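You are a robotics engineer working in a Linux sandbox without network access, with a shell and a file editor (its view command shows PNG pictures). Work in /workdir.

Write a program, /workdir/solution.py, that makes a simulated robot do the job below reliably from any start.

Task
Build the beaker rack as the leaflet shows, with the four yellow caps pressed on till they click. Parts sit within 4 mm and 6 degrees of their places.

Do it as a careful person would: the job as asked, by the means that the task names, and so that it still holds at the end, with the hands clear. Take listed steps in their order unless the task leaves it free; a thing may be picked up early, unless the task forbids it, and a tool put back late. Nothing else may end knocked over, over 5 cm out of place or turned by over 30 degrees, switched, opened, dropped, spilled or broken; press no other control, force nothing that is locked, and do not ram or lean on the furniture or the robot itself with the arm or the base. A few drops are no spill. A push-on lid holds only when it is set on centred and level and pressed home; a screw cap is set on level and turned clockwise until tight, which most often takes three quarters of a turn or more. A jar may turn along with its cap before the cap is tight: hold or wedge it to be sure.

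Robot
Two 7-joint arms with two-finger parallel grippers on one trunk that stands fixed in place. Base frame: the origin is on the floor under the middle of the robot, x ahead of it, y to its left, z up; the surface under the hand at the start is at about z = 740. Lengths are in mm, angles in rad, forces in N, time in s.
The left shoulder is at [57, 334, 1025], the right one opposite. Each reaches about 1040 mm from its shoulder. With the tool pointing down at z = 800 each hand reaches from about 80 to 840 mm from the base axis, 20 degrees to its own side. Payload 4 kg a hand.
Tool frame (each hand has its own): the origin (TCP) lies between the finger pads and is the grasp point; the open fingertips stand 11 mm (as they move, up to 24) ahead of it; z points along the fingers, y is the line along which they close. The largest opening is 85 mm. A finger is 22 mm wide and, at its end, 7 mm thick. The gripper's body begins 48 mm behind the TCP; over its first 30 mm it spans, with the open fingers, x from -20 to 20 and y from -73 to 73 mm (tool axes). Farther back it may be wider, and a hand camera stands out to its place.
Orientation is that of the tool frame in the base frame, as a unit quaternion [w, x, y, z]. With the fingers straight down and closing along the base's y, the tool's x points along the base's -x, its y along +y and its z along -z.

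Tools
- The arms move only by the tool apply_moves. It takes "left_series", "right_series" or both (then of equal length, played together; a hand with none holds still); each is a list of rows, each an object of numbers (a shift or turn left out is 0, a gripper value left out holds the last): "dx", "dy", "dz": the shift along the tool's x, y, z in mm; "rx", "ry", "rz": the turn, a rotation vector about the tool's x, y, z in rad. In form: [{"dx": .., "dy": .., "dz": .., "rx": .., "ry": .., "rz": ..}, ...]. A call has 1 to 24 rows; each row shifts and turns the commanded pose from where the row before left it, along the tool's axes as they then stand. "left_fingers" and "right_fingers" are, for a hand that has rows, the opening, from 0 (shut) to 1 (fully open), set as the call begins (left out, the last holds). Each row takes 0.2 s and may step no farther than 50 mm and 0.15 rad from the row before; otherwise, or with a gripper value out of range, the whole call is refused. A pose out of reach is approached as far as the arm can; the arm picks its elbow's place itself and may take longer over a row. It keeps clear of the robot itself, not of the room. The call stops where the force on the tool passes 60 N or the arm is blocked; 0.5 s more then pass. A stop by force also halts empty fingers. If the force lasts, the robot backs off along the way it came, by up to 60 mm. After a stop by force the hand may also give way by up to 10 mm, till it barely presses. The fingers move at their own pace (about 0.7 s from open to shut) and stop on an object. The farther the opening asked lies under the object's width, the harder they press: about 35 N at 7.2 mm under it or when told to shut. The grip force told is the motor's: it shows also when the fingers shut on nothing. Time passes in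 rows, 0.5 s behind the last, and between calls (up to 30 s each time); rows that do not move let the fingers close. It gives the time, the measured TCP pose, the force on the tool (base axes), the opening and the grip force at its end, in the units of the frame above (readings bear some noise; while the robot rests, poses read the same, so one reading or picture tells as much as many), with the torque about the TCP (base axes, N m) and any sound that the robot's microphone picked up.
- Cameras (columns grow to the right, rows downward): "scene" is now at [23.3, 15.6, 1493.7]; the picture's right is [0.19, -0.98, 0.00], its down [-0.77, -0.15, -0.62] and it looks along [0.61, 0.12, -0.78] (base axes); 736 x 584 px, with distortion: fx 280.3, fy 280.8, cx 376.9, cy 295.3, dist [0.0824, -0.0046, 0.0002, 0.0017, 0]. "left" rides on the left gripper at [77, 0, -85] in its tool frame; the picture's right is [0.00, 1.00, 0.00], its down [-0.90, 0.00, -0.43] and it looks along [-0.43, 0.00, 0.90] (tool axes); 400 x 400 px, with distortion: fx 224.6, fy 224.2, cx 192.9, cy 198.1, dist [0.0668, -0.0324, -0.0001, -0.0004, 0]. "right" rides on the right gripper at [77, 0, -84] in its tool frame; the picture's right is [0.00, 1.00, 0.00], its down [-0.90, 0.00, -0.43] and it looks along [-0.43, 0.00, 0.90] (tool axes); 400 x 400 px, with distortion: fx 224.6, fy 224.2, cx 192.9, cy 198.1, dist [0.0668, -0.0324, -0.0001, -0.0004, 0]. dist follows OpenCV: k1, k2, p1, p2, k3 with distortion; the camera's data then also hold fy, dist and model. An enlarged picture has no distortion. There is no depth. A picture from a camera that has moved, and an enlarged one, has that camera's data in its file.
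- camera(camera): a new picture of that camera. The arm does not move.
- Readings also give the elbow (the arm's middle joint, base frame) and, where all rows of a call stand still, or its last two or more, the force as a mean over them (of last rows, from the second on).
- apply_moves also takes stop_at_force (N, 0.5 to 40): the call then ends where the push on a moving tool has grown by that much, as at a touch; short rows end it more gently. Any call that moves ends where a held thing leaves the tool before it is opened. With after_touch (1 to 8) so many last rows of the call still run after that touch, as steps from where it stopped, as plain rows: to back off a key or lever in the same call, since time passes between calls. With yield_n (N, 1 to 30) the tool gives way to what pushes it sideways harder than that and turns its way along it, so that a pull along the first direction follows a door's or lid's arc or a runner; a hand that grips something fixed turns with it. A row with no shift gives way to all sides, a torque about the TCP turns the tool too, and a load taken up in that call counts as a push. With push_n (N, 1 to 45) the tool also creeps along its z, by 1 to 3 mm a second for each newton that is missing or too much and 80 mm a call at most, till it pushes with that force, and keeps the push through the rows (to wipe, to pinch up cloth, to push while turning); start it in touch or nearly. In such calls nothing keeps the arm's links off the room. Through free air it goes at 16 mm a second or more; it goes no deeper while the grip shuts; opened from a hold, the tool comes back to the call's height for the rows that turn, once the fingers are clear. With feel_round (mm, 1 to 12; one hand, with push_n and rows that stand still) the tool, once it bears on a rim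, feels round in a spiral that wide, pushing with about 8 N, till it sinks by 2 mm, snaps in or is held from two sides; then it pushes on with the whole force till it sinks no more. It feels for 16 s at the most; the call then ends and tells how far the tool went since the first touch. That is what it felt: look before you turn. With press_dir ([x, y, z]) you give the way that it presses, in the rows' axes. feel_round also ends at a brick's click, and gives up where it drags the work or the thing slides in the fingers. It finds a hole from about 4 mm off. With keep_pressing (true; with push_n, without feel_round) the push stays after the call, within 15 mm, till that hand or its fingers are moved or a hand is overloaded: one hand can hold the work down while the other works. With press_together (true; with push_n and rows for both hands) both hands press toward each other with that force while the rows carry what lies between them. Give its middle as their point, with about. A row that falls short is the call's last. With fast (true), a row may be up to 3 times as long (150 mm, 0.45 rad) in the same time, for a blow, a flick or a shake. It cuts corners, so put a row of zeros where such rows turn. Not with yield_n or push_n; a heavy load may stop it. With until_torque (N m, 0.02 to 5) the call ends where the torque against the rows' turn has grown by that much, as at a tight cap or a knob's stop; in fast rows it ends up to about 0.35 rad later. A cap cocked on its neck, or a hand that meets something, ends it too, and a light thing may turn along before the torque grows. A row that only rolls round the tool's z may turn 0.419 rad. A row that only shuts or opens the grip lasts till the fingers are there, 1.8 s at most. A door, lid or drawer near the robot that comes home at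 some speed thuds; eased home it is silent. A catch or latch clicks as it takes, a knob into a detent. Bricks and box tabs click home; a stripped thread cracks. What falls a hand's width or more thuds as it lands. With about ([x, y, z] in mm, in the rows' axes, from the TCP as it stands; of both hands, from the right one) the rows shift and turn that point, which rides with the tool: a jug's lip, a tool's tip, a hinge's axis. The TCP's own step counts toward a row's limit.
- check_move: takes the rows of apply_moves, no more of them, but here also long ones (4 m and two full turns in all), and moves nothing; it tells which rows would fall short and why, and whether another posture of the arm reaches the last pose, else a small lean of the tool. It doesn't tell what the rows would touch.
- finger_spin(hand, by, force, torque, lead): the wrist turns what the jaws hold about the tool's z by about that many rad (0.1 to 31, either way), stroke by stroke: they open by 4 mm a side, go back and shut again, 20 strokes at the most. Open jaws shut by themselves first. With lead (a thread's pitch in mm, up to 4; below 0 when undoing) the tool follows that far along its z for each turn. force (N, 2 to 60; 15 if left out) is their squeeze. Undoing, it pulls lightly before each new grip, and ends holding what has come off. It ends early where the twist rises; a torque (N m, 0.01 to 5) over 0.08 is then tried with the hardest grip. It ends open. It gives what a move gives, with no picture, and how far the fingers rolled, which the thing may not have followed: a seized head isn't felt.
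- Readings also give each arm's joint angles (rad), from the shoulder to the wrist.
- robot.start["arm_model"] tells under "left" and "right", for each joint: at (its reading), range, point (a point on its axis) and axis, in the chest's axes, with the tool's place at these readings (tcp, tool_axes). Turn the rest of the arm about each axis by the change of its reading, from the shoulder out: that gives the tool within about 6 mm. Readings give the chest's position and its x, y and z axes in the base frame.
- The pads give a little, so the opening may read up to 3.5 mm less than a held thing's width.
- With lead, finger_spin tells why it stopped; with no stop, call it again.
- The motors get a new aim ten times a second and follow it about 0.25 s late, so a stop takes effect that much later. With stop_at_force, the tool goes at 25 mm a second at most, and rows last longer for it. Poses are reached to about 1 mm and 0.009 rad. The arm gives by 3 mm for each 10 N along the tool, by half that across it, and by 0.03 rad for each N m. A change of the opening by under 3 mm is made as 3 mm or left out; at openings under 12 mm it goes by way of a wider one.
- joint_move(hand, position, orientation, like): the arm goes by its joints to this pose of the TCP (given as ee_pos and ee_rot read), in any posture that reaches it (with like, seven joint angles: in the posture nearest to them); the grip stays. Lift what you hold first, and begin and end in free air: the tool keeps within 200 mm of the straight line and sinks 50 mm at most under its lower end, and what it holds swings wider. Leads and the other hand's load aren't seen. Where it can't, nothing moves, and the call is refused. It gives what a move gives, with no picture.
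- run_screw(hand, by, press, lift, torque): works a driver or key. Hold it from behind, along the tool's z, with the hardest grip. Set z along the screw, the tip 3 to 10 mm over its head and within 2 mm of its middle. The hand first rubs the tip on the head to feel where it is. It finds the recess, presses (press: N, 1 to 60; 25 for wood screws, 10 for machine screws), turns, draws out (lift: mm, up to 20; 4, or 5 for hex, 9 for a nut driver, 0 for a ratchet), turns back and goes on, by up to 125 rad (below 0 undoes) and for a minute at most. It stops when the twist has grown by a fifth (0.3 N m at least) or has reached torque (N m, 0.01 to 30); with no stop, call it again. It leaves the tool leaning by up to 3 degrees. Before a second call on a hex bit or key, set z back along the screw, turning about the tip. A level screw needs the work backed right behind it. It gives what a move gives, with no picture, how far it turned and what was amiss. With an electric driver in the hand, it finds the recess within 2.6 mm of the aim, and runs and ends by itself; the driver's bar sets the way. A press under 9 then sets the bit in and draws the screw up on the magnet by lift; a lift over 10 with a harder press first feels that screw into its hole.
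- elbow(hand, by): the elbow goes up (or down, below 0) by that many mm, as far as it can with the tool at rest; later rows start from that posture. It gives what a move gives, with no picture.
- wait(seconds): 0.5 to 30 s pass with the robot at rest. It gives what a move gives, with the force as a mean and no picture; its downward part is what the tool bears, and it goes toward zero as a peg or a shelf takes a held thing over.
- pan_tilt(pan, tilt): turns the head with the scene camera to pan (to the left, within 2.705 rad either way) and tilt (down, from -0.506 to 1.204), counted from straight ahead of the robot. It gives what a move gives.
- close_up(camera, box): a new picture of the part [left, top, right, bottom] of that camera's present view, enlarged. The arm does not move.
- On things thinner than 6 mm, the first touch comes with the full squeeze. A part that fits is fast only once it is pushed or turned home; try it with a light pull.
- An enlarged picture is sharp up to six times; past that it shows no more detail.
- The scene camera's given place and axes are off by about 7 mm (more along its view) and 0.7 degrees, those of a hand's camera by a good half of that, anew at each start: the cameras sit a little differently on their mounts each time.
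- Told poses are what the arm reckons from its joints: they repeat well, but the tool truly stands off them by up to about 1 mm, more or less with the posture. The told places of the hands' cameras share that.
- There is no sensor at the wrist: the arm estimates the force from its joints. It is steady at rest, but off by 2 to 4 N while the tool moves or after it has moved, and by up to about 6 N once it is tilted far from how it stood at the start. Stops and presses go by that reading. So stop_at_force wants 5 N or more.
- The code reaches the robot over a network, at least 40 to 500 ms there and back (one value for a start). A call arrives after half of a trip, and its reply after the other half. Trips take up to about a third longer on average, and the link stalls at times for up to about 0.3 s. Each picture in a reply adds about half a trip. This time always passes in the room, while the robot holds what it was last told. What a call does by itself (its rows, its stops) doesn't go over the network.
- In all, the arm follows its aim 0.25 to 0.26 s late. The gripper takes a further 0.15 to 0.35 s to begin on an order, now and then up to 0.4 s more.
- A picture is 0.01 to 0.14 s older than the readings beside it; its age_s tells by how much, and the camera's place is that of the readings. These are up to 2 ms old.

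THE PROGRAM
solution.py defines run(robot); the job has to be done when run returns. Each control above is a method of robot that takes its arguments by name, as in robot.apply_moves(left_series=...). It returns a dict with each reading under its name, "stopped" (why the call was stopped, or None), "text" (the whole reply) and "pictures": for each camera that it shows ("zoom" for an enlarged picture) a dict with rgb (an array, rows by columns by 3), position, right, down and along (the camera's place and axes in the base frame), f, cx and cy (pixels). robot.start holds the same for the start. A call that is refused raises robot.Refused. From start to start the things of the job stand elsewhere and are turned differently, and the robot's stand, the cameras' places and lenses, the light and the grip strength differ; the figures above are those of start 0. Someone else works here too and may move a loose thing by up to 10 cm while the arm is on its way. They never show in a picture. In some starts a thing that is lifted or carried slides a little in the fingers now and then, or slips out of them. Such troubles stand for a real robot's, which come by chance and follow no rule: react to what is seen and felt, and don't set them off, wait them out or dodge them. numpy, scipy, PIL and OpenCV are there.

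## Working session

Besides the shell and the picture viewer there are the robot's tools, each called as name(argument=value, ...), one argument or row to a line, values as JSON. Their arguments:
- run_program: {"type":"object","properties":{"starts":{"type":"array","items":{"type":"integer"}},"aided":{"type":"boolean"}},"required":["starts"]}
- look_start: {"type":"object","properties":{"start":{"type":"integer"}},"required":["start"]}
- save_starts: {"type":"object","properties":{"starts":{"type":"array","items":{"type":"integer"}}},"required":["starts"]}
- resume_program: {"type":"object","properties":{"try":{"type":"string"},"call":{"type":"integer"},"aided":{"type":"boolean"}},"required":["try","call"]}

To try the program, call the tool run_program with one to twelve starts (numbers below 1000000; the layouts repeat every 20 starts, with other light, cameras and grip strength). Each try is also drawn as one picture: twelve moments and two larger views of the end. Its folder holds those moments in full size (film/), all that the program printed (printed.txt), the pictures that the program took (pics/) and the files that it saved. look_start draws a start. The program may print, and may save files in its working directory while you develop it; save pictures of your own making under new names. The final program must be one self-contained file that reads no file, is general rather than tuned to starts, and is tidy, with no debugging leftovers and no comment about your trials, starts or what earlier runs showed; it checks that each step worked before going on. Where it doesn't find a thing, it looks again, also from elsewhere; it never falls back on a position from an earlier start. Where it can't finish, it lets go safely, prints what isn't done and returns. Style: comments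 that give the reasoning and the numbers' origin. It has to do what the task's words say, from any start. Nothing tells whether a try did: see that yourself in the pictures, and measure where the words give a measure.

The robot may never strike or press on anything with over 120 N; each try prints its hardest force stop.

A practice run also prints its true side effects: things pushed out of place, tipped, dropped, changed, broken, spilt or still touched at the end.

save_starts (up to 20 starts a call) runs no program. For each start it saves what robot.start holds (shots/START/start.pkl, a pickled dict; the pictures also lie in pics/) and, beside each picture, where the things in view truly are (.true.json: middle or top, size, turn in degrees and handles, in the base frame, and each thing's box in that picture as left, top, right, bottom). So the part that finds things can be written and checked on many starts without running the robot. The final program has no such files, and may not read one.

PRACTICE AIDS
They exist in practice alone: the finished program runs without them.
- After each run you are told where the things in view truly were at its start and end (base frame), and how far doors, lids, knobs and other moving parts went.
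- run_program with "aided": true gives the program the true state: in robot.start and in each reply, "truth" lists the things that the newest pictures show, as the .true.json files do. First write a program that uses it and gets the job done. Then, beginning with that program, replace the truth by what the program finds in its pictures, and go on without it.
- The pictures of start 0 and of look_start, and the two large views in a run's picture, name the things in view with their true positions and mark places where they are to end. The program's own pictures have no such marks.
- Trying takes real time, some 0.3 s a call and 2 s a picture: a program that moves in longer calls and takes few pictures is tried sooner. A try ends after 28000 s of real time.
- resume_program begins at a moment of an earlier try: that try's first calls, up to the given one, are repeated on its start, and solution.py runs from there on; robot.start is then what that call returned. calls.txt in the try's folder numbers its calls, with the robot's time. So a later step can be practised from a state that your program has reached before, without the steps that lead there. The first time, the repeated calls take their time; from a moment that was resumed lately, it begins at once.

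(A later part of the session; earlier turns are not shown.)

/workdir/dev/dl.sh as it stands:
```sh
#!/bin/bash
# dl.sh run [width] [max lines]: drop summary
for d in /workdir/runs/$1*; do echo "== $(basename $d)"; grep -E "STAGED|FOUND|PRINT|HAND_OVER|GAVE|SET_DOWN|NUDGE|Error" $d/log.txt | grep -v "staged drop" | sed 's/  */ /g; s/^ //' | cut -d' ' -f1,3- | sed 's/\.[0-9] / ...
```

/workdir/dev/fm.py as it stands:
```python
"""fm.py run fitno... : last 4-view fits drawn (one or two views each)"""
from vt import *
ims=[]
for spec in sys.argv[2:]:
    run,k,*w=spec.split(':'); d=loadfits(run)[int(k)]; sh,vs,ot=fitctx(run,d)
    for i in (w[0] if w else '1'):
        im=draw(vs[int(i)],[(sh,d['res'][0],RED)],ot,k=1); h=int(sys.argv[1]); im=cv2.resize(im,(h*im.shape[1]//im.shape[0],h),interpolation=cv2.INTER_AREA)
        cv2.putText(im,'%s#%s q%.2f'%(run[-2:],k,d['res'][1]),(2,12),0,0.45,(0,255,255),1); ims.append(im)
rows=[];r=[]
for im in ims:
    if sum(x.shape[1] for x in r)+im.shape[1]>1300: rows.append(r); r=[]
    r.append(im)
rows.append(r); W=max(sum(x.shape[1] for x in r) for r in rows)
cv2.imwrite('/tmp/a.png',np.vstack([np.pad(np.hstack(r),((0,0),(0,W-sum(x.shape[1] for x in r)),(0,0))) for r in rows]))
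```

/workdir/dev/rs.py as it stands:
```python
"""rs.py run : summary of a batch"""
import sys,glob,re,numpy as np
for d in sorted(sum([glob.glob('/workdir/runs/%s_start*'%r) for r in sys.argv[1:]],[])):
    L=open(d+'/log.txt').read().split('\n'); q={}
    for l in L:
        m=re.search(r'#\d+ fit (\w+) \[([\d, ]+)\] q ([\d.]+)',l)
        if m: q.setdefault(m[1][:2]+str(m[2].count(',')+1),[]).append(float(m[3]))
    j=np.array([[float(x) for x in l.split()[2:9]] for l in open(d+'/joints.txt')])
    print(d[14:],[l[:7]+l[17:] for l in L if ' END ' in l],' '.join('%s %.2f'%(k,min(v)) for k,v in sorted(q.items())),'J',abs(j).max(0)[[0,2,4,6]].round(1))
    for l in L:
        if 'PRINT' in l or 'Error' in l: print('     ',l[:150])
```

```bash
cd /workdir/dev; cp -r src /tmp/src_029; python rs.py 029 | cut -c1-200; ./dl.sh 029 120 20
```

```text
029_start23 [' 851.1 calls 439'] BA1 0.53 BA3 0.47 BL1 0.86 BL3 0.70 CA1 0.02 CA3 0.40 CA4 0.45 FR1 0.73 FR3 0.64 GR1 0.86 GR3 0.76 PO1 0.64 PO3 0.62 J [1.2 0.9 1.  1.8]
       381.5   584 PRINT cap: it is not where it was
       542.9   753 PRINT cap: it does not go in
       661.7   885 PRINT cap: it does not go in
       851.1  1091 PRINT The rack is built.
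029_start25 [' 533.4 calls 307'] BA1 0.00 BA3 0.51 BL1 0.84 BL3 0.69 CA1 0.78 CA3 0.54 FR1 0.82 FR3 0.63 GR1 0.83 GR3 0.72 PO1 0.58 PO3 0.59 J [1.2 0.7 1.3 2.1]
       533.4   763 PRINT The rack is built.
029_start32 [' 488.8 calls 299'] BA1 0.44 BA3 0.46 BL1 0.81 BL3 0.71 CA1 0.79 CA3 0.53 FR1 0.73 FR3 0.63 GR1 0.78 GR3 0.76 PO1 0.61 PO3 0.58 J [1.2 0.9 1.  2. ]
       488.8   687 PRINT The rack is built.
029_start34 [' 474.5 calls 296'] BA1 0.41 BA3 0.51 BL1 0.83 BL3 0.70 CA1 0.78 CA3 0.56 FR1 0.78 FR3 0.65 GR1 0.86 GR3 0.74 PO1 0.58 PO3 0.62 J [1.3 0.8 1.2 2. ]
       474.5   662 PRINT The rack is built.
029_start35 [' 626.7 calls 329'] BA1 0.00 BA3 0.58 BL1 0.82 BL3 0.65 CA1 0.80 CA3 0.50 FR1 0.69 FR3 0.39 GR1 0.84 GR3 0.69 PO1 0.60 PO3 0.60 J [3.  2.6 1.4 2.1]
        56.4    62 PRINT base: out of reach
       626.7   798 PRINT The rack is built.
029_start37 [' 489.5 calls 300'] BA1 0.00 BA3 0.60 BL1 0.82 BL3 0.69 CA1 0.79 CA3 0.56 FR1 0.76 FR3 0.61 GR1 0.83 GR3 0.73 PO1 0.59 PO3 0.55 J [1.3 0.9 1.3 2.2]
       489.5   728 PRINT The rack is built.
029_start38 [' 549.1 calls 330'] BA1 0.46 BA3 0.58 BL1 0.83 BL3 0.71 CA1 0.78 CA3 0.52 CA4 0.47 FR1 0.81 FR3 0.61 GR1 0.83 GR3 0.74 PO1 0.65 PO3 0.62 J [1.2 0.7 0.9 1.6]
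       382.4   552 PRINT cap: the fingers missed it
       549.1   732 PRINT The rack is built.
029_start39 [' 515.1 calls 299'] BA1 0.44 BA3 0.53 BL1 0.82 BL3 0.69 CA1 0.78 CA3 0.57 FR1 0.82 FR3 0.65 GR1 0.84 GR3 0.73 PO1 0.61 PO3 0.57 J [1.1 0.6 0.9 1.6]
       515.1   747 PRINT The rack is built.
== 029_start23
381 cap: it is not where it was
542 cap: it does not go in
548 SET_DOWN call 288
661 cap: it does not go in
667 SET_DOWN call 344
851 The rack is built.
== 029_start25
533 The rack is built.
== 029_start32
488 The rack is built.
== 029_start34
474 The rack is built.
== 029_start35
56 base: out of reach
626 The rack is built.
== 029_start37
489 The rack is built.
== 029_start38
382 cap: the fingers missed it
549 The rack is built.
== 029_start39
515 The rack is built.
```

View /workdir/runs/029_start23/film.png

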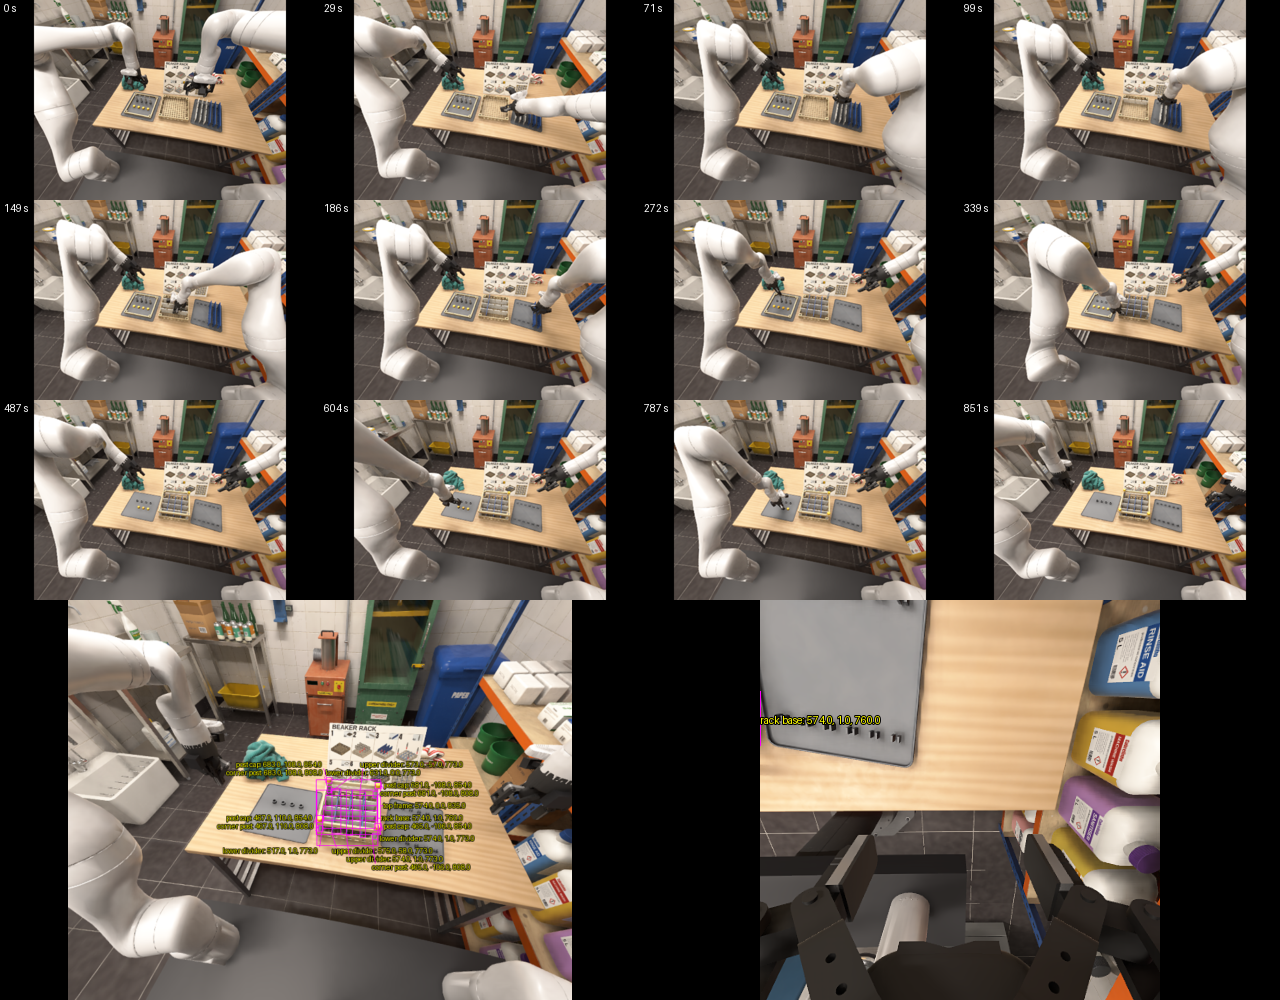

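```bash
cd /workdir/dev && awk '$1>455 && $1<745' ../runs/029_start23/log.txt | grep -v "BASE" | sed 's/stopped in row/SR/; s/; the comm.*//' | cut -c1-175 | head -70
```

```text
 458.8   653  #160 fit CAP [240] q 0.81 483.4 314.0 751.6 | -0.3 2.0 91.9 ERR [-0.6 -1.  -0.4] yaw -0.0 tilt 1.8/0 0.1s
 462.8   656   call 242 left [477.5, 316.1, 770.3] F [-1.4, -0.9, 0.0] 40.3  
 465.6   659 INSERT cap 11 call 244
 470.8   670  #165 fit CAP [246, 247, 248] q 0.67 679.6 -107.5 886.3 | -0.2 -0.9 62.1 ERR [-0.4 -0.5  1.3] yaw -0.0 tilt 0.9/2 0.3s
 476.5   675   call 250 left [675.8, -104.3, 872.6] F [-2.0, 0.3, 3.2] 21.8  
 480.1   679 CHECK cap 11 call 252
 480.1   683  #170 fit CAP [253, 254, 255] q 0.70 679.7 -108.4 855.8 | 0.3 0.1 63.8 ERR [-1.3 -0.4  0.8] yaw -0.0 tilt 0.3/0 0.2s
 480.1   683 CLICK cap 11 call 255
 497.5   698   call 259 right [680.9, -108.1, 887.3] F [-1.5, -1.7, 20.9] 0.0  {'heard': 'snap'}
 499.0   704 PLAN ('0.24', 'left', (22, 40), 'pick', array([528.5, 320.9, 771.3]), 'yaw -35', array([ 21., -14., -97.]), 'place yaw -50', array([ 16., -19., -97.])) 4.1s
 499.0   704 GRASP left (22, 40) [-4.8  0.  18.7] [ 21. -14. -97.] [ 16. -19. -97.]
 499.0   704 TAKE cap 12 call 260
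 510.9   711  #171 fit CAP [263] q 0.82 532.1 317.4 752.6 | -0.1 -0.1 -4.6 ERR [ 0.1 -0.6  0.6] yaw -0.0 tilt 0.1/0 0.0s
 514.7   714   call 265 left [528.3, 320.5, 770.8] F [-2.1, -2.1, -0.8] 39.7  
 517.5   717 INSERT cap 12 call 267
 522.3   726  #176 fit CAP [269, 270, 271] q 0.40 463.7 -105.9 885.2 | 0.7 0.6 -19.3 ERR [-0.3 -1.9 -0.8] yaw -0.0 tilt 0.9/0 0.1s
 527.7   730   call 273 left [462.2, -98.1, 883.5] F [-1.9, -1.9, -1.6] 21.8 SR 6 (left hand): the force on the tool changed by as much as was as 
 529.1   736  #181 fit CAP [275, 276, 277] q 0.41 464.2 -102.2 885.4 | -0.8 -0.5 -19.5 ERR [ 0.2 -1.2 -0.6] yaw -0.0 tilt 0.9/1 0.1s
 534.6   741   call 279 left [462.2, -99.1, 883.7] F [-2.4, -0.9, -1.1] 21.8 SR 6 (left hand): the force on the tool changed by as much as was as 
 536.0   746  #186 fit CAP [281, 282, 283] q 0.41 464.7 -102.6 884.4 | 0.7 0.8 -19.5 ERR [ 0.7 -1.6 -1.6] yaw -0.0 tilt 1.0/1 0.1s
 541.6   751   call 285 left [463.0, -100.4, 883.0] F [-3.1, 0.1, -1.8] 21.8 SR 7 (left hand): the force on the tool changed by as much as was as 
 542.9   753 PRINT cap: it does not go in
 542.9   753 CLEAR_HANDS None None call 286
 548.9   759 SET_DOWN None None call 288
 562.1   771   call 291 left [529.6, 320.1, 770.8] F [-1.9, -0.8, -0.3] 21.8 SR 16 (left hand): the force on the tool changed by as much as was a 
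 571.6   777 FIND cap 12 call 297
 593.0   798  #188 fit CAP [304, 306, 308] q 0.62 528.9 274.3 752.8 | -0.1 -0.1 -4.5 ERR [-0.1 -0.7  0.8] yaw -0.0 tilt 0.1/0 0.2s
 593.0   798  #189 fit CAP [304, 306, 308] q 0.65 525.4 230.5 753.5 | -0.1 -0.1 -4.6 ERR [-0.6 -0.5  1.5] yaw -0.0 tilt 0.1/0 0.4s
 593.0   803  #190 seek CAP [304, 306, 308] q 0.64 533.9 319.3 753.7 | -0.4 0.3 48.5 ERR [-0.1 -0.7  1.7] yaw 0.0 tilt 0.4/0 4.5s
 593.0   804  #191 fit CAP [304, 306, 308] q 0.64 533.9 319.3 753.7 | -0.2 0.1 53.4 ERR [-0.1 -0.7  1.7] yaw 0.0 tilt 0.2/0 0.2s
 593.0   804  #192 fit CAP [304, 306, 308] q 0.52 534.1 319.6 751.4 | 164.4 71.4 -1.0 ERR [ 0.1 -0.4 -0.6] yaw 0.0 tilt 179.0/0 0.2s
 616.9   825  #193 fit CAP [310, 312, 314, 317] q 0.51 529.1 274.4 752.9 | -0.1 -0.1 -4.7 ERR [ 0.1 -0.6  0.9] yaw -0.0 tilt 0.1/0 0.3s
 616.9   825  #194 fit CAP [310, 312, 314, 317] q 0.70 525.7 230.8 753.2 | -0.1 -0.1 -4.6 ERR [-0.3 -0.2  1.2] yaw -0.0 tilt 0.1/0 0.2s
 616.9   830  #195 seek CAP [310, 312, 314, 317] q 0.52 534.2 319.6 753.2 | 1.9 -2.3 75.4 ERR [ 0.2 -0.4  1.2] yaw -0.0 tilt 2.8/0 4.9s
 616.9   830  #196 fit CAP [310, 312, 314, 317] q 0.52 534.1 319.4 753.6 | 0.6 -1.1 73.3 ERR [ 0.1 -0.6  1.6] yaw -0.0 tilt 1.2/0 0.2s
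 616.9   831  #197 fit CAP [310, 312, 314, 317] q 0.45 534.1 319.3 749.1 | -142.2 -109.8 0.7 ERR [ 0.1 -0.7 -2.9] yaw -0.0 tilt 179.4/0 0.3s
 616.9   833 PLAN ('0.19', 'left', (22, 40), 'pick', array([530.7, 322.5, 772.3]), 'yaw -47', array([ 18., -16., -97.]), 'place yaw -47', array([ 17., -18., -97.])) 2.3s
 616.9   833 GRASP left (22, 40) [-4.8  0.  18.7] [ 18. -16. -97.] [ 17. -18. -97.]
 616.9   833 TAKE cap 12 call 317
 629.9   842  #198 fit CAP [319] q 0.79 534.1 318.7 753.6 | 0.6 -1.1 73.3 ERR [ 0.1 -1.3  1.6] yaw -0.0 tilt 1.2/0 0.1s
 633.8   844   call 321 left [531.1, 321.7, 772.8] F [-2.0, 1.4, 0.4] 39.7  
 636.5   847 INSERT cap 12 call 323
 641.3   858  #203 fit CAP [325, 326, 327] q 0.47 464.7 -105.3 889.1 | 0.5 0.3 73.4 ERR [-0.3 -1.3  4.1] yaw -0.0 tilt 0.5/1 0.2s
 646.9   863   call 329 left [462.2, -99.0, 885.3] F [-1.5, -1.4, 0.3] 21.8 SR 5 (left hand): the force on the tool changed by as much as was as 
 648.3   869  #208 fit CAP [331, 332, 333] q 0.41 464.9 -101.7 885.1 | 0.1 0.5 73.4 ERR [ 0.9 -1.7  4.1] yaw -0.0 tilt 0.4/1 0.3s
 653.5   873   call 335 left [460.9, -99.4, 885.2] F [-1.0, -1.1, -1.0] 21.8 SR 5 (left hand): the force on the tool changed by as much as was as 
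 654.8   879  #213 fit CAP [337, 338, 339] q 0.48 465.6 -103.1 885.9 | -1.1 -0.8 73.4 ERR [ 1.6 -2.1  4.9] yaw -0.0 tilt 1.3/1 0.4s
 660.3   884   call 341 left [460.9, -98.2, 885.4] F [-1.6, -0.8, -0.6] 21.8 SR 6 (left hand): the force on the tool changed by as much as was as 
 661.7   885 PRINT cap: it does not go in
 661.7   885 CLEAR_HANDS None None call 342
 667.7   890 SET_DOWN None None call 344
 680.9   902   call 347 left [526.5, 319.7, 772.7] F [-1.4, -1.4, -0.1] 21.8 SR 15 (left hand): the force on the tool changed by as much as was a 
 690.2   907 FIND cap 12 call 353
 711.4   924  #215 fit CAP [360, 362, 364] q 0.66 528.8 274.3 753.3 | -0.1 -0.1 -4.7 ERR [-0.2 -0.7  1.3] yaw -0.0 tilt 0.1/0 0.1s
 711.4   925  #216 fit CAP [360, 362, 364] q 0.66 525.4 230.6 753.4 | -0.1 -0.1 -4.6 ERR [-0.6 -0.4  1.4] yaw -0.0 tilt 0.1/0 0.1s
 711.4   928  #217 seek CAP [360, 362, 364] q 0.64 530.8 319.5 753.5 | 0.3 0.8 158.5 ERR [-0.2 -0.5  1.5] yaw 0.0 tilt 0.6/0 2.8s
 711.4   928  #218 fit CAP [360, 362, 364] q 0.64 530.9 319.5 753.5 | 0.3 1.0 161.7 ERR [-0.1 -0.5  1.5] yaw 0.0 tilt 0.7/0 0.1s
 711.4   928  #219 fit CAP [360, 362, 364] q 0.52 530.9 319.8 751.4 | -30.2 -177.0 1.7 ERR [-0.1 -0.2 -0.6] yaw 0.0 tilt 178.8/0 0.1s
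 734.4   945  #220 fit CAP [366, 368, 370, 373] q 0.54 528.8 274.3 753.3 | -0.1 -0.1 -4.8 ERR [-0.2 -0.7  1.3] yaw -0.0 tilt 0.1/0 0.1s
 734.4   945  #221 fit CAP [366, 368, 370, 373] q 0.71 525.5 230.7 753.4 | -0.1 -0.1 -4.7 ERR [-0.5 -0.3  1.4] yaw -0.0 tilt 0.1/0 0.1s
 734.4   948  #222 seek CAP [366, 368, 370, 373] q 0.51 531.1 319.6 753.3 | 0.1 -4.0 139.6 ERR [ 0.1 -0.4  1.3] yaw -0.0 tilt 3.1/0 3.5s
 734.4   949  #223 fit CAP [366, 368, 370, 373] q 0.53 531.0 319.5 753.7 | 0.2 -1.9 137.6 ERR [-0.  -0.5  1.7] yaw -0.0 tilt 1.5/0 0.2s
 734.4   949  #224 fit CAP [366, 368, 370, 373] q 0.46 530.9 319.3 749.3 | -62.8 -168.4 -0.3 ERR [-0.1 -0.7 -2.7] yaw -0.0 tilt 179.7/0 0.2s
 734.4   950 PLAN ('0.19', 'left', (22, 40), 'pick', array([527.3, 322.2, 772.4]), 'yaw -43', array([ 19., -14., -97.]), 'place yaw -42', array([ 18., -17., -97.])) 0.9s
 734.4   950 GRASP left (22, 40) [-4.8  0.  18.7] [ 19. -14. -97.] [ 18. -17. -97.]
 734.4   950 TAKE cap 12 call 373
```

```bash
cd /workdir/dev && awk '$1>370 && $1<390' ../runs/029_start38/log.txt | grep -v "BASE" | cut -c1-175 | head -12;  grep FOUND ../runs/029_start38/log.txt; head -30 ../runs/029_start35/log.txt | grep -v "#" | cut -c1-200; head -12 ../runs/029_start35/joints.txt
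```

```text
 377.9   549  #157 fit CAP [235] q 0.81 484.5 328.3 752.4 | -0.0 -0.0 -2.6 ERR [-0.5  0.3  0.4] yaw 0.0 tilt 0.0/0 0.1s
 381.2   551   call 237 left [480.0, 330.4, 772.0] F [-0.6, 0.1, 2.4] 40.0  
 382.4   552 PRINT cap: the fingers missed it
 382.4   552 CLEAR_HANDS None None call 238
   0.0     0 CLEAR_HANDS None None call 0
  14.9    15 CALIBRATE None None call 2
  56.4    62   call 18 left [409.1, -137.7, 1021.0] F [-1.1, 1.8, -0.8] 85.2  {'left hand out of reach, approached as far as the arm can': 'row 16 (row 16: the arm would meet the other arm; short by 7
  56.4    62 PRINT base: out of reach
  56.4    62 CLEAR_HANDS None None call 18
  70.6    72 CALIBRATE None None call 20
 116.2   116 MOUNTS {'scene': '1.3 3.7 3.7 | -0.5 -0.3 0.2', 'left': '0.7 0.1 5.1 | -0.3 0.2 0.2', 'right': '-1.0 3.2 -2.2 | -0.1 0.2 -0.3'} [array([89., 88., 90.]), array([102.,  99.,  98.]), array([
5 left -0.02 0.31 0.04 1.69 -0.75 1.29 -1.24 [475.9, 150.8, 1058.1]
6 right -0.21 0.49 -0.51 1.42 -0.12 1.32 1.69 [502.4, -176.0, 1023.7]
8 right -0.15 -0.19 -0.52 2.32 -0.35 0.46 0.39 [368.0, -160.6, 1002.3]
10 right -1.59 -0.78 -1.74 1.41 -0.46 1.41 -1.13 [426.9, -39.3, 1022.6]
12 right -3.05 -0.64 -2.05 1.48 -0.94 1.97 -0.58 [477.0, -351.4, 1058.9]
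13 left 0.16 0.64 -0.47 1.15 -0.14 1.35 0.85 [512.4, 4.1, 1031.2]
14 left 0.26 0.81 -0.61 0.89 0.08 1.52 1.51 [523.3, -38.5, 1023.9]
16 left 0.62 0.07 -0.18 2.30 -0.02 0.07 0.04 [370.4, 10.2, 981.8]
18 left 1.34 0.71 0.52 1.02 0.01 1.44 -1.47 [409.1, -137.7, 1021.0]
23 left -0.01 0.31 0.06 1.69 -0.75 1.29 -1.24 [474.0, 150.0, 1059.1]
24 right -0.20 0.49 -0.50 1.42 -0.12 1.32 1.69 [501.9, -175.6, 1021.2]
26 right -0.13 -0.19 -0.51 2.32 -0.34 0.47 0.38 [367.5, -161.2, 1001.5]
```

```bash
cd /workdir/dev && awk '$1>519 && $1<537' ../runs/029_start23/log.txt | grep "BASE" | cut -c1-175 | head -20; sed -n 12,26p ../runs/029_start35/joints.txt; awk '{if ($3>1.5 || $3<-1.5) print FILENAME, $0}' ../runs/029_start*/joints.txt ../runs/020_start*/joints.txt | cut -c1-100 | head -20; python fm.py 420 029_start23:172:012 029_start23:176:012
```

```text
 522.3   725  #172 fit BASE [269, 270, 271] q 0.60 573.7 4.7 758.6 | 0.2 0.3 -0.5 ERR [-0.3  3.7 -1.4] yaw -0.5 tilt 0.4/0 0.4s
 522.3   725  #173 fit BASE [269] q 0.61 573.1 1.3 759.2 | 0.1 0.5 -0.5 ERR [-0.9  0.3 -0.8] yaw -0.5 tilt 0.5/0 0.2s
 522.3   725  #174 fit BASE [270] q 0.65 574.4 3.5 759.8 | 0.1 -0.0 -0.7 ERR [ 0.4  2.5 -0.2] yaw -0.7 tilt 0.1/0 0.1s
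 522.3   726  #175 fit BASE [271] q 0.61 573.7 4.4 760.7 | -0.3 0.0 -0.7 ERR [-0.3  3.4  0.7] yaw -0.7 tilt 0.3/0 0.1s
 529.1   736  #177 fit BASE [275, 276, 277] q 0.58 573.8 4.3 758.9 | 0.2 0.2 -0.5 ERR [-0.2  3.3 -1.1] yaw -0.5 tilt 0.3/0 0.3s
 529.1   736  #178 fit BASE [275] q 0.60 573.1 1.3 759.2 | 0.2 0.5 -0.5 ERR [-0.9  0.3 -0.8] yaw -0.5 tilt 0.5/0 0.2s
 529.1   736  #179 fit BASE [276] q 0.67 574.4 3.3 760.0 | 0.1 -0.0 -0.7 ERR [ 0.4  2.3 -0. ] yaw -0.7 tilt 0.1/0 0.1s
 529.1   736  #180 fit BASE [277] q 0.74 574.0 3.9 760.1 | -0.4 0.0 -0.6 ERR [-0.   2.9  0.1] yaw -0.6 tilt 0.4/0 0.1s
 536.0   746  #182 fit BASE [281, 282, 283] q 0.59 573.8 4.7 758.6 | 0.2 0.3 -0.6 ERR [-0.2  3.7 -1.4] yaw -0.6 tilt 0.3/0 0.3s
 536.0   746  #183 fit BASE [281] q 0.58 573.2 1.4 759.2 | 0.2 0.5 -0.6 ERR [-0.8  0.4 -0.8] yaw -0.6 tilt 0.5/0 0.2s
 536.0   746  #184 fit BASE [282] q 0.73 574.4 3.5 759.9 | 0.1 -0.1 -0.7 ERR [ 0.4  2.5 -0.1] yaw -0.7 tilt 0.1/0 0.1s
 536.0   746  #185 fit BASE [283] q 0.75 573.4 4.3 760.8 | -0.4 0.0 -0.7 ERR [-0.6  3.3  0.8] yaw -0.7 tilt 0.4/0 0.1s
26 right -0.13 -0.19 -0.51 2.32 -0.34 0.47 0.38 [367.5, -161.2, 1001.5]
28 right -1.60 -0.80 -1.72 1.40 -0.47 1.43 -1.11 [426.6, -39.1, 1021.7]
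30 right -3.04 -0.65 -2.02 1.48 -0.95 1.98 -0.57 [475.9, -352.5, 1058.5]
31 left 0.17 0.64 -0.45 1.16 -0.15 1.35 0.86 [511.1, 3.9, 1032.4]
32 left 0.26 0.81 -0.59 0.89 0.06 1.52 1.51 [521.5, -38.1, 1023.9]
34 left 0.58 0.07 -0.22 2.30 -0.04 0.07 0.07 [370.1, 10.1, 982.1]
36 left 1.13 0.72 0.38 0.89 -0.04 1.54 -1.44 [439.9, -125.4, 1031.8]
38 left 0.32 0.33 0.51 1.70 -0.87 1.40 -1.13 [475.9, 151.9, 1058.8]
40 left 0.32 0.33 0.51 1.74 -0.86 1.37 -1.10 [468.4, 155.2, 1048.3]
41 right -2.49 -0.41 -2.22 2.20 -0.68 0.66 1.03 [410.8, -314.2, 869.2]
43 right -2.60 -0.48 -2.35 2.25 -0.83 0.55 1.16 [408.7, -311.8, 833.3]
44 right -2.69 -0.58 -2.45 2.29 -1.08 0.47 1.40 [409.6, -312.5, 793.7]
45 right -2.69 -0.58 -2.45 2.29 -1.08 0.47 1.40 [409.6, -312.4, 793.7]
46 right -2.62 -0.54 -2.36 2.27 -0.97 0.53 1.29 [409.9, -312.7, 814.6]
47 right -2.48 -0.72 -2.58 1.60 -0.63 0.96 1.70 [525.0, -99.4, 850.5]
../runs/029_start35/joints.txt 10 right -1.59 -0.78 -1.74 1.41 -0.46 1.41 -1.13 [426.9, -39.3, 1022.
../runs/029_start35/joints.txt 12 right -3.05 -0.64 -2.05 1.48 -0.94 1.97 -0.58 [477.0, -351.4, 1058
../runs/029_start35/joints.txt 28 right -1.60 -0.80 -1.72 1.40 -0.47 1.43 -1.11 [426.6, -39.1, 1021.
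../runs/029_start35/joints.txt 30 right -3.04 -0.65 -2.02 1.48 -0.95 1.98 -0.57 [475.9, -352.5, 1058
../runs/029_start35/joints.txt 41 right -2.49 -0.41 -2.22 2.20 -0.68 0.66 1.03 [410.8, -314.2, 869.2
../runs/029_start35/joints.txt 43 right -2.60 -0.48 -2.35 2.25 -0.83 0.55 1.16 [408.7, -311.8, 833.3
../runs/029_start35/joints.txt 44 right -2.69 -0.58 -2.45 2.29 -1.08 0.47 1.40 [409.6, -312.5, 793.7
../runs/029_start35/joints.txt 45 right -2.69 -0.58 -2.45 2.29 -1.08 0.47 1.40 [409.6, -312.4, 793.7
../runs/029_start35/joints.txt 46 right -2.62 -0.54 -2.36 2.27 -0.97 0.53 1.29 [409.9, -312.7, 814.6
../runs/029_start35/joints.txt 47 right -2.48 -0.72 -2.58 1.60 -0.63 0.96 1.70 [525.0, -99.4, 850.5]
../runs/029_start35/joints.txt 51 right -2.48 -0.74 -2.59 1.61 -0.64 0.94 1.71 [525.3, -100.1, 836.0
../runs/029_start35/joints.txt 52 right -2.49 -0.81 -2.62 1.63 -0.70 0.87 1.77 [525.6, -100.1, 795.0
../runs/029_start35/joints.txt 53 right -2.49 -0.81 -2.62 1.63 -0.70 0.87 1.77 [525.6, -100.0, 795.0
../runs/029_start35/joints.txt 54 right -2.44 -0.71 -2.53 1.57 -0.63 1.02 1.69 [524.9, -99.0, 864.8]
../runs/029_start35/joints.txt 58 right -2.60 -0.40 -2.19 2.27 -0.91 0.61 1.38 [418.6, -346.6, 869.4
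../runs/029_start35/joints.txt 60 right -2.75 -0.47 -2.35 2.31 -1.08 0.53 1.55 [417.9, -346.2, 833.2
../runs/029_start35/joints.txt 61 right -2.75 -0.61 -2.33 2.35 -1.44 0.56 1.89 [418.1, -345.1, 794.3
../runs/029_start35/joints.txt 62 right -2.75 -0.61 -2.33 2.35 -1.44 0.56 1.89 [418.2, -345.0, 794.6
../runs/029_start35/joints.txt 63 right -2.70 -0.56 -2.28 2.33 -1.29 0.57 1.75 [418.3, -344.5, 814.1
../runs/029_start35/joints.txt 64 right -2.42 -0.63 -2.52 1.83 -0.81 0.90 1.91 [469.0, -99.7, 851.2]
```

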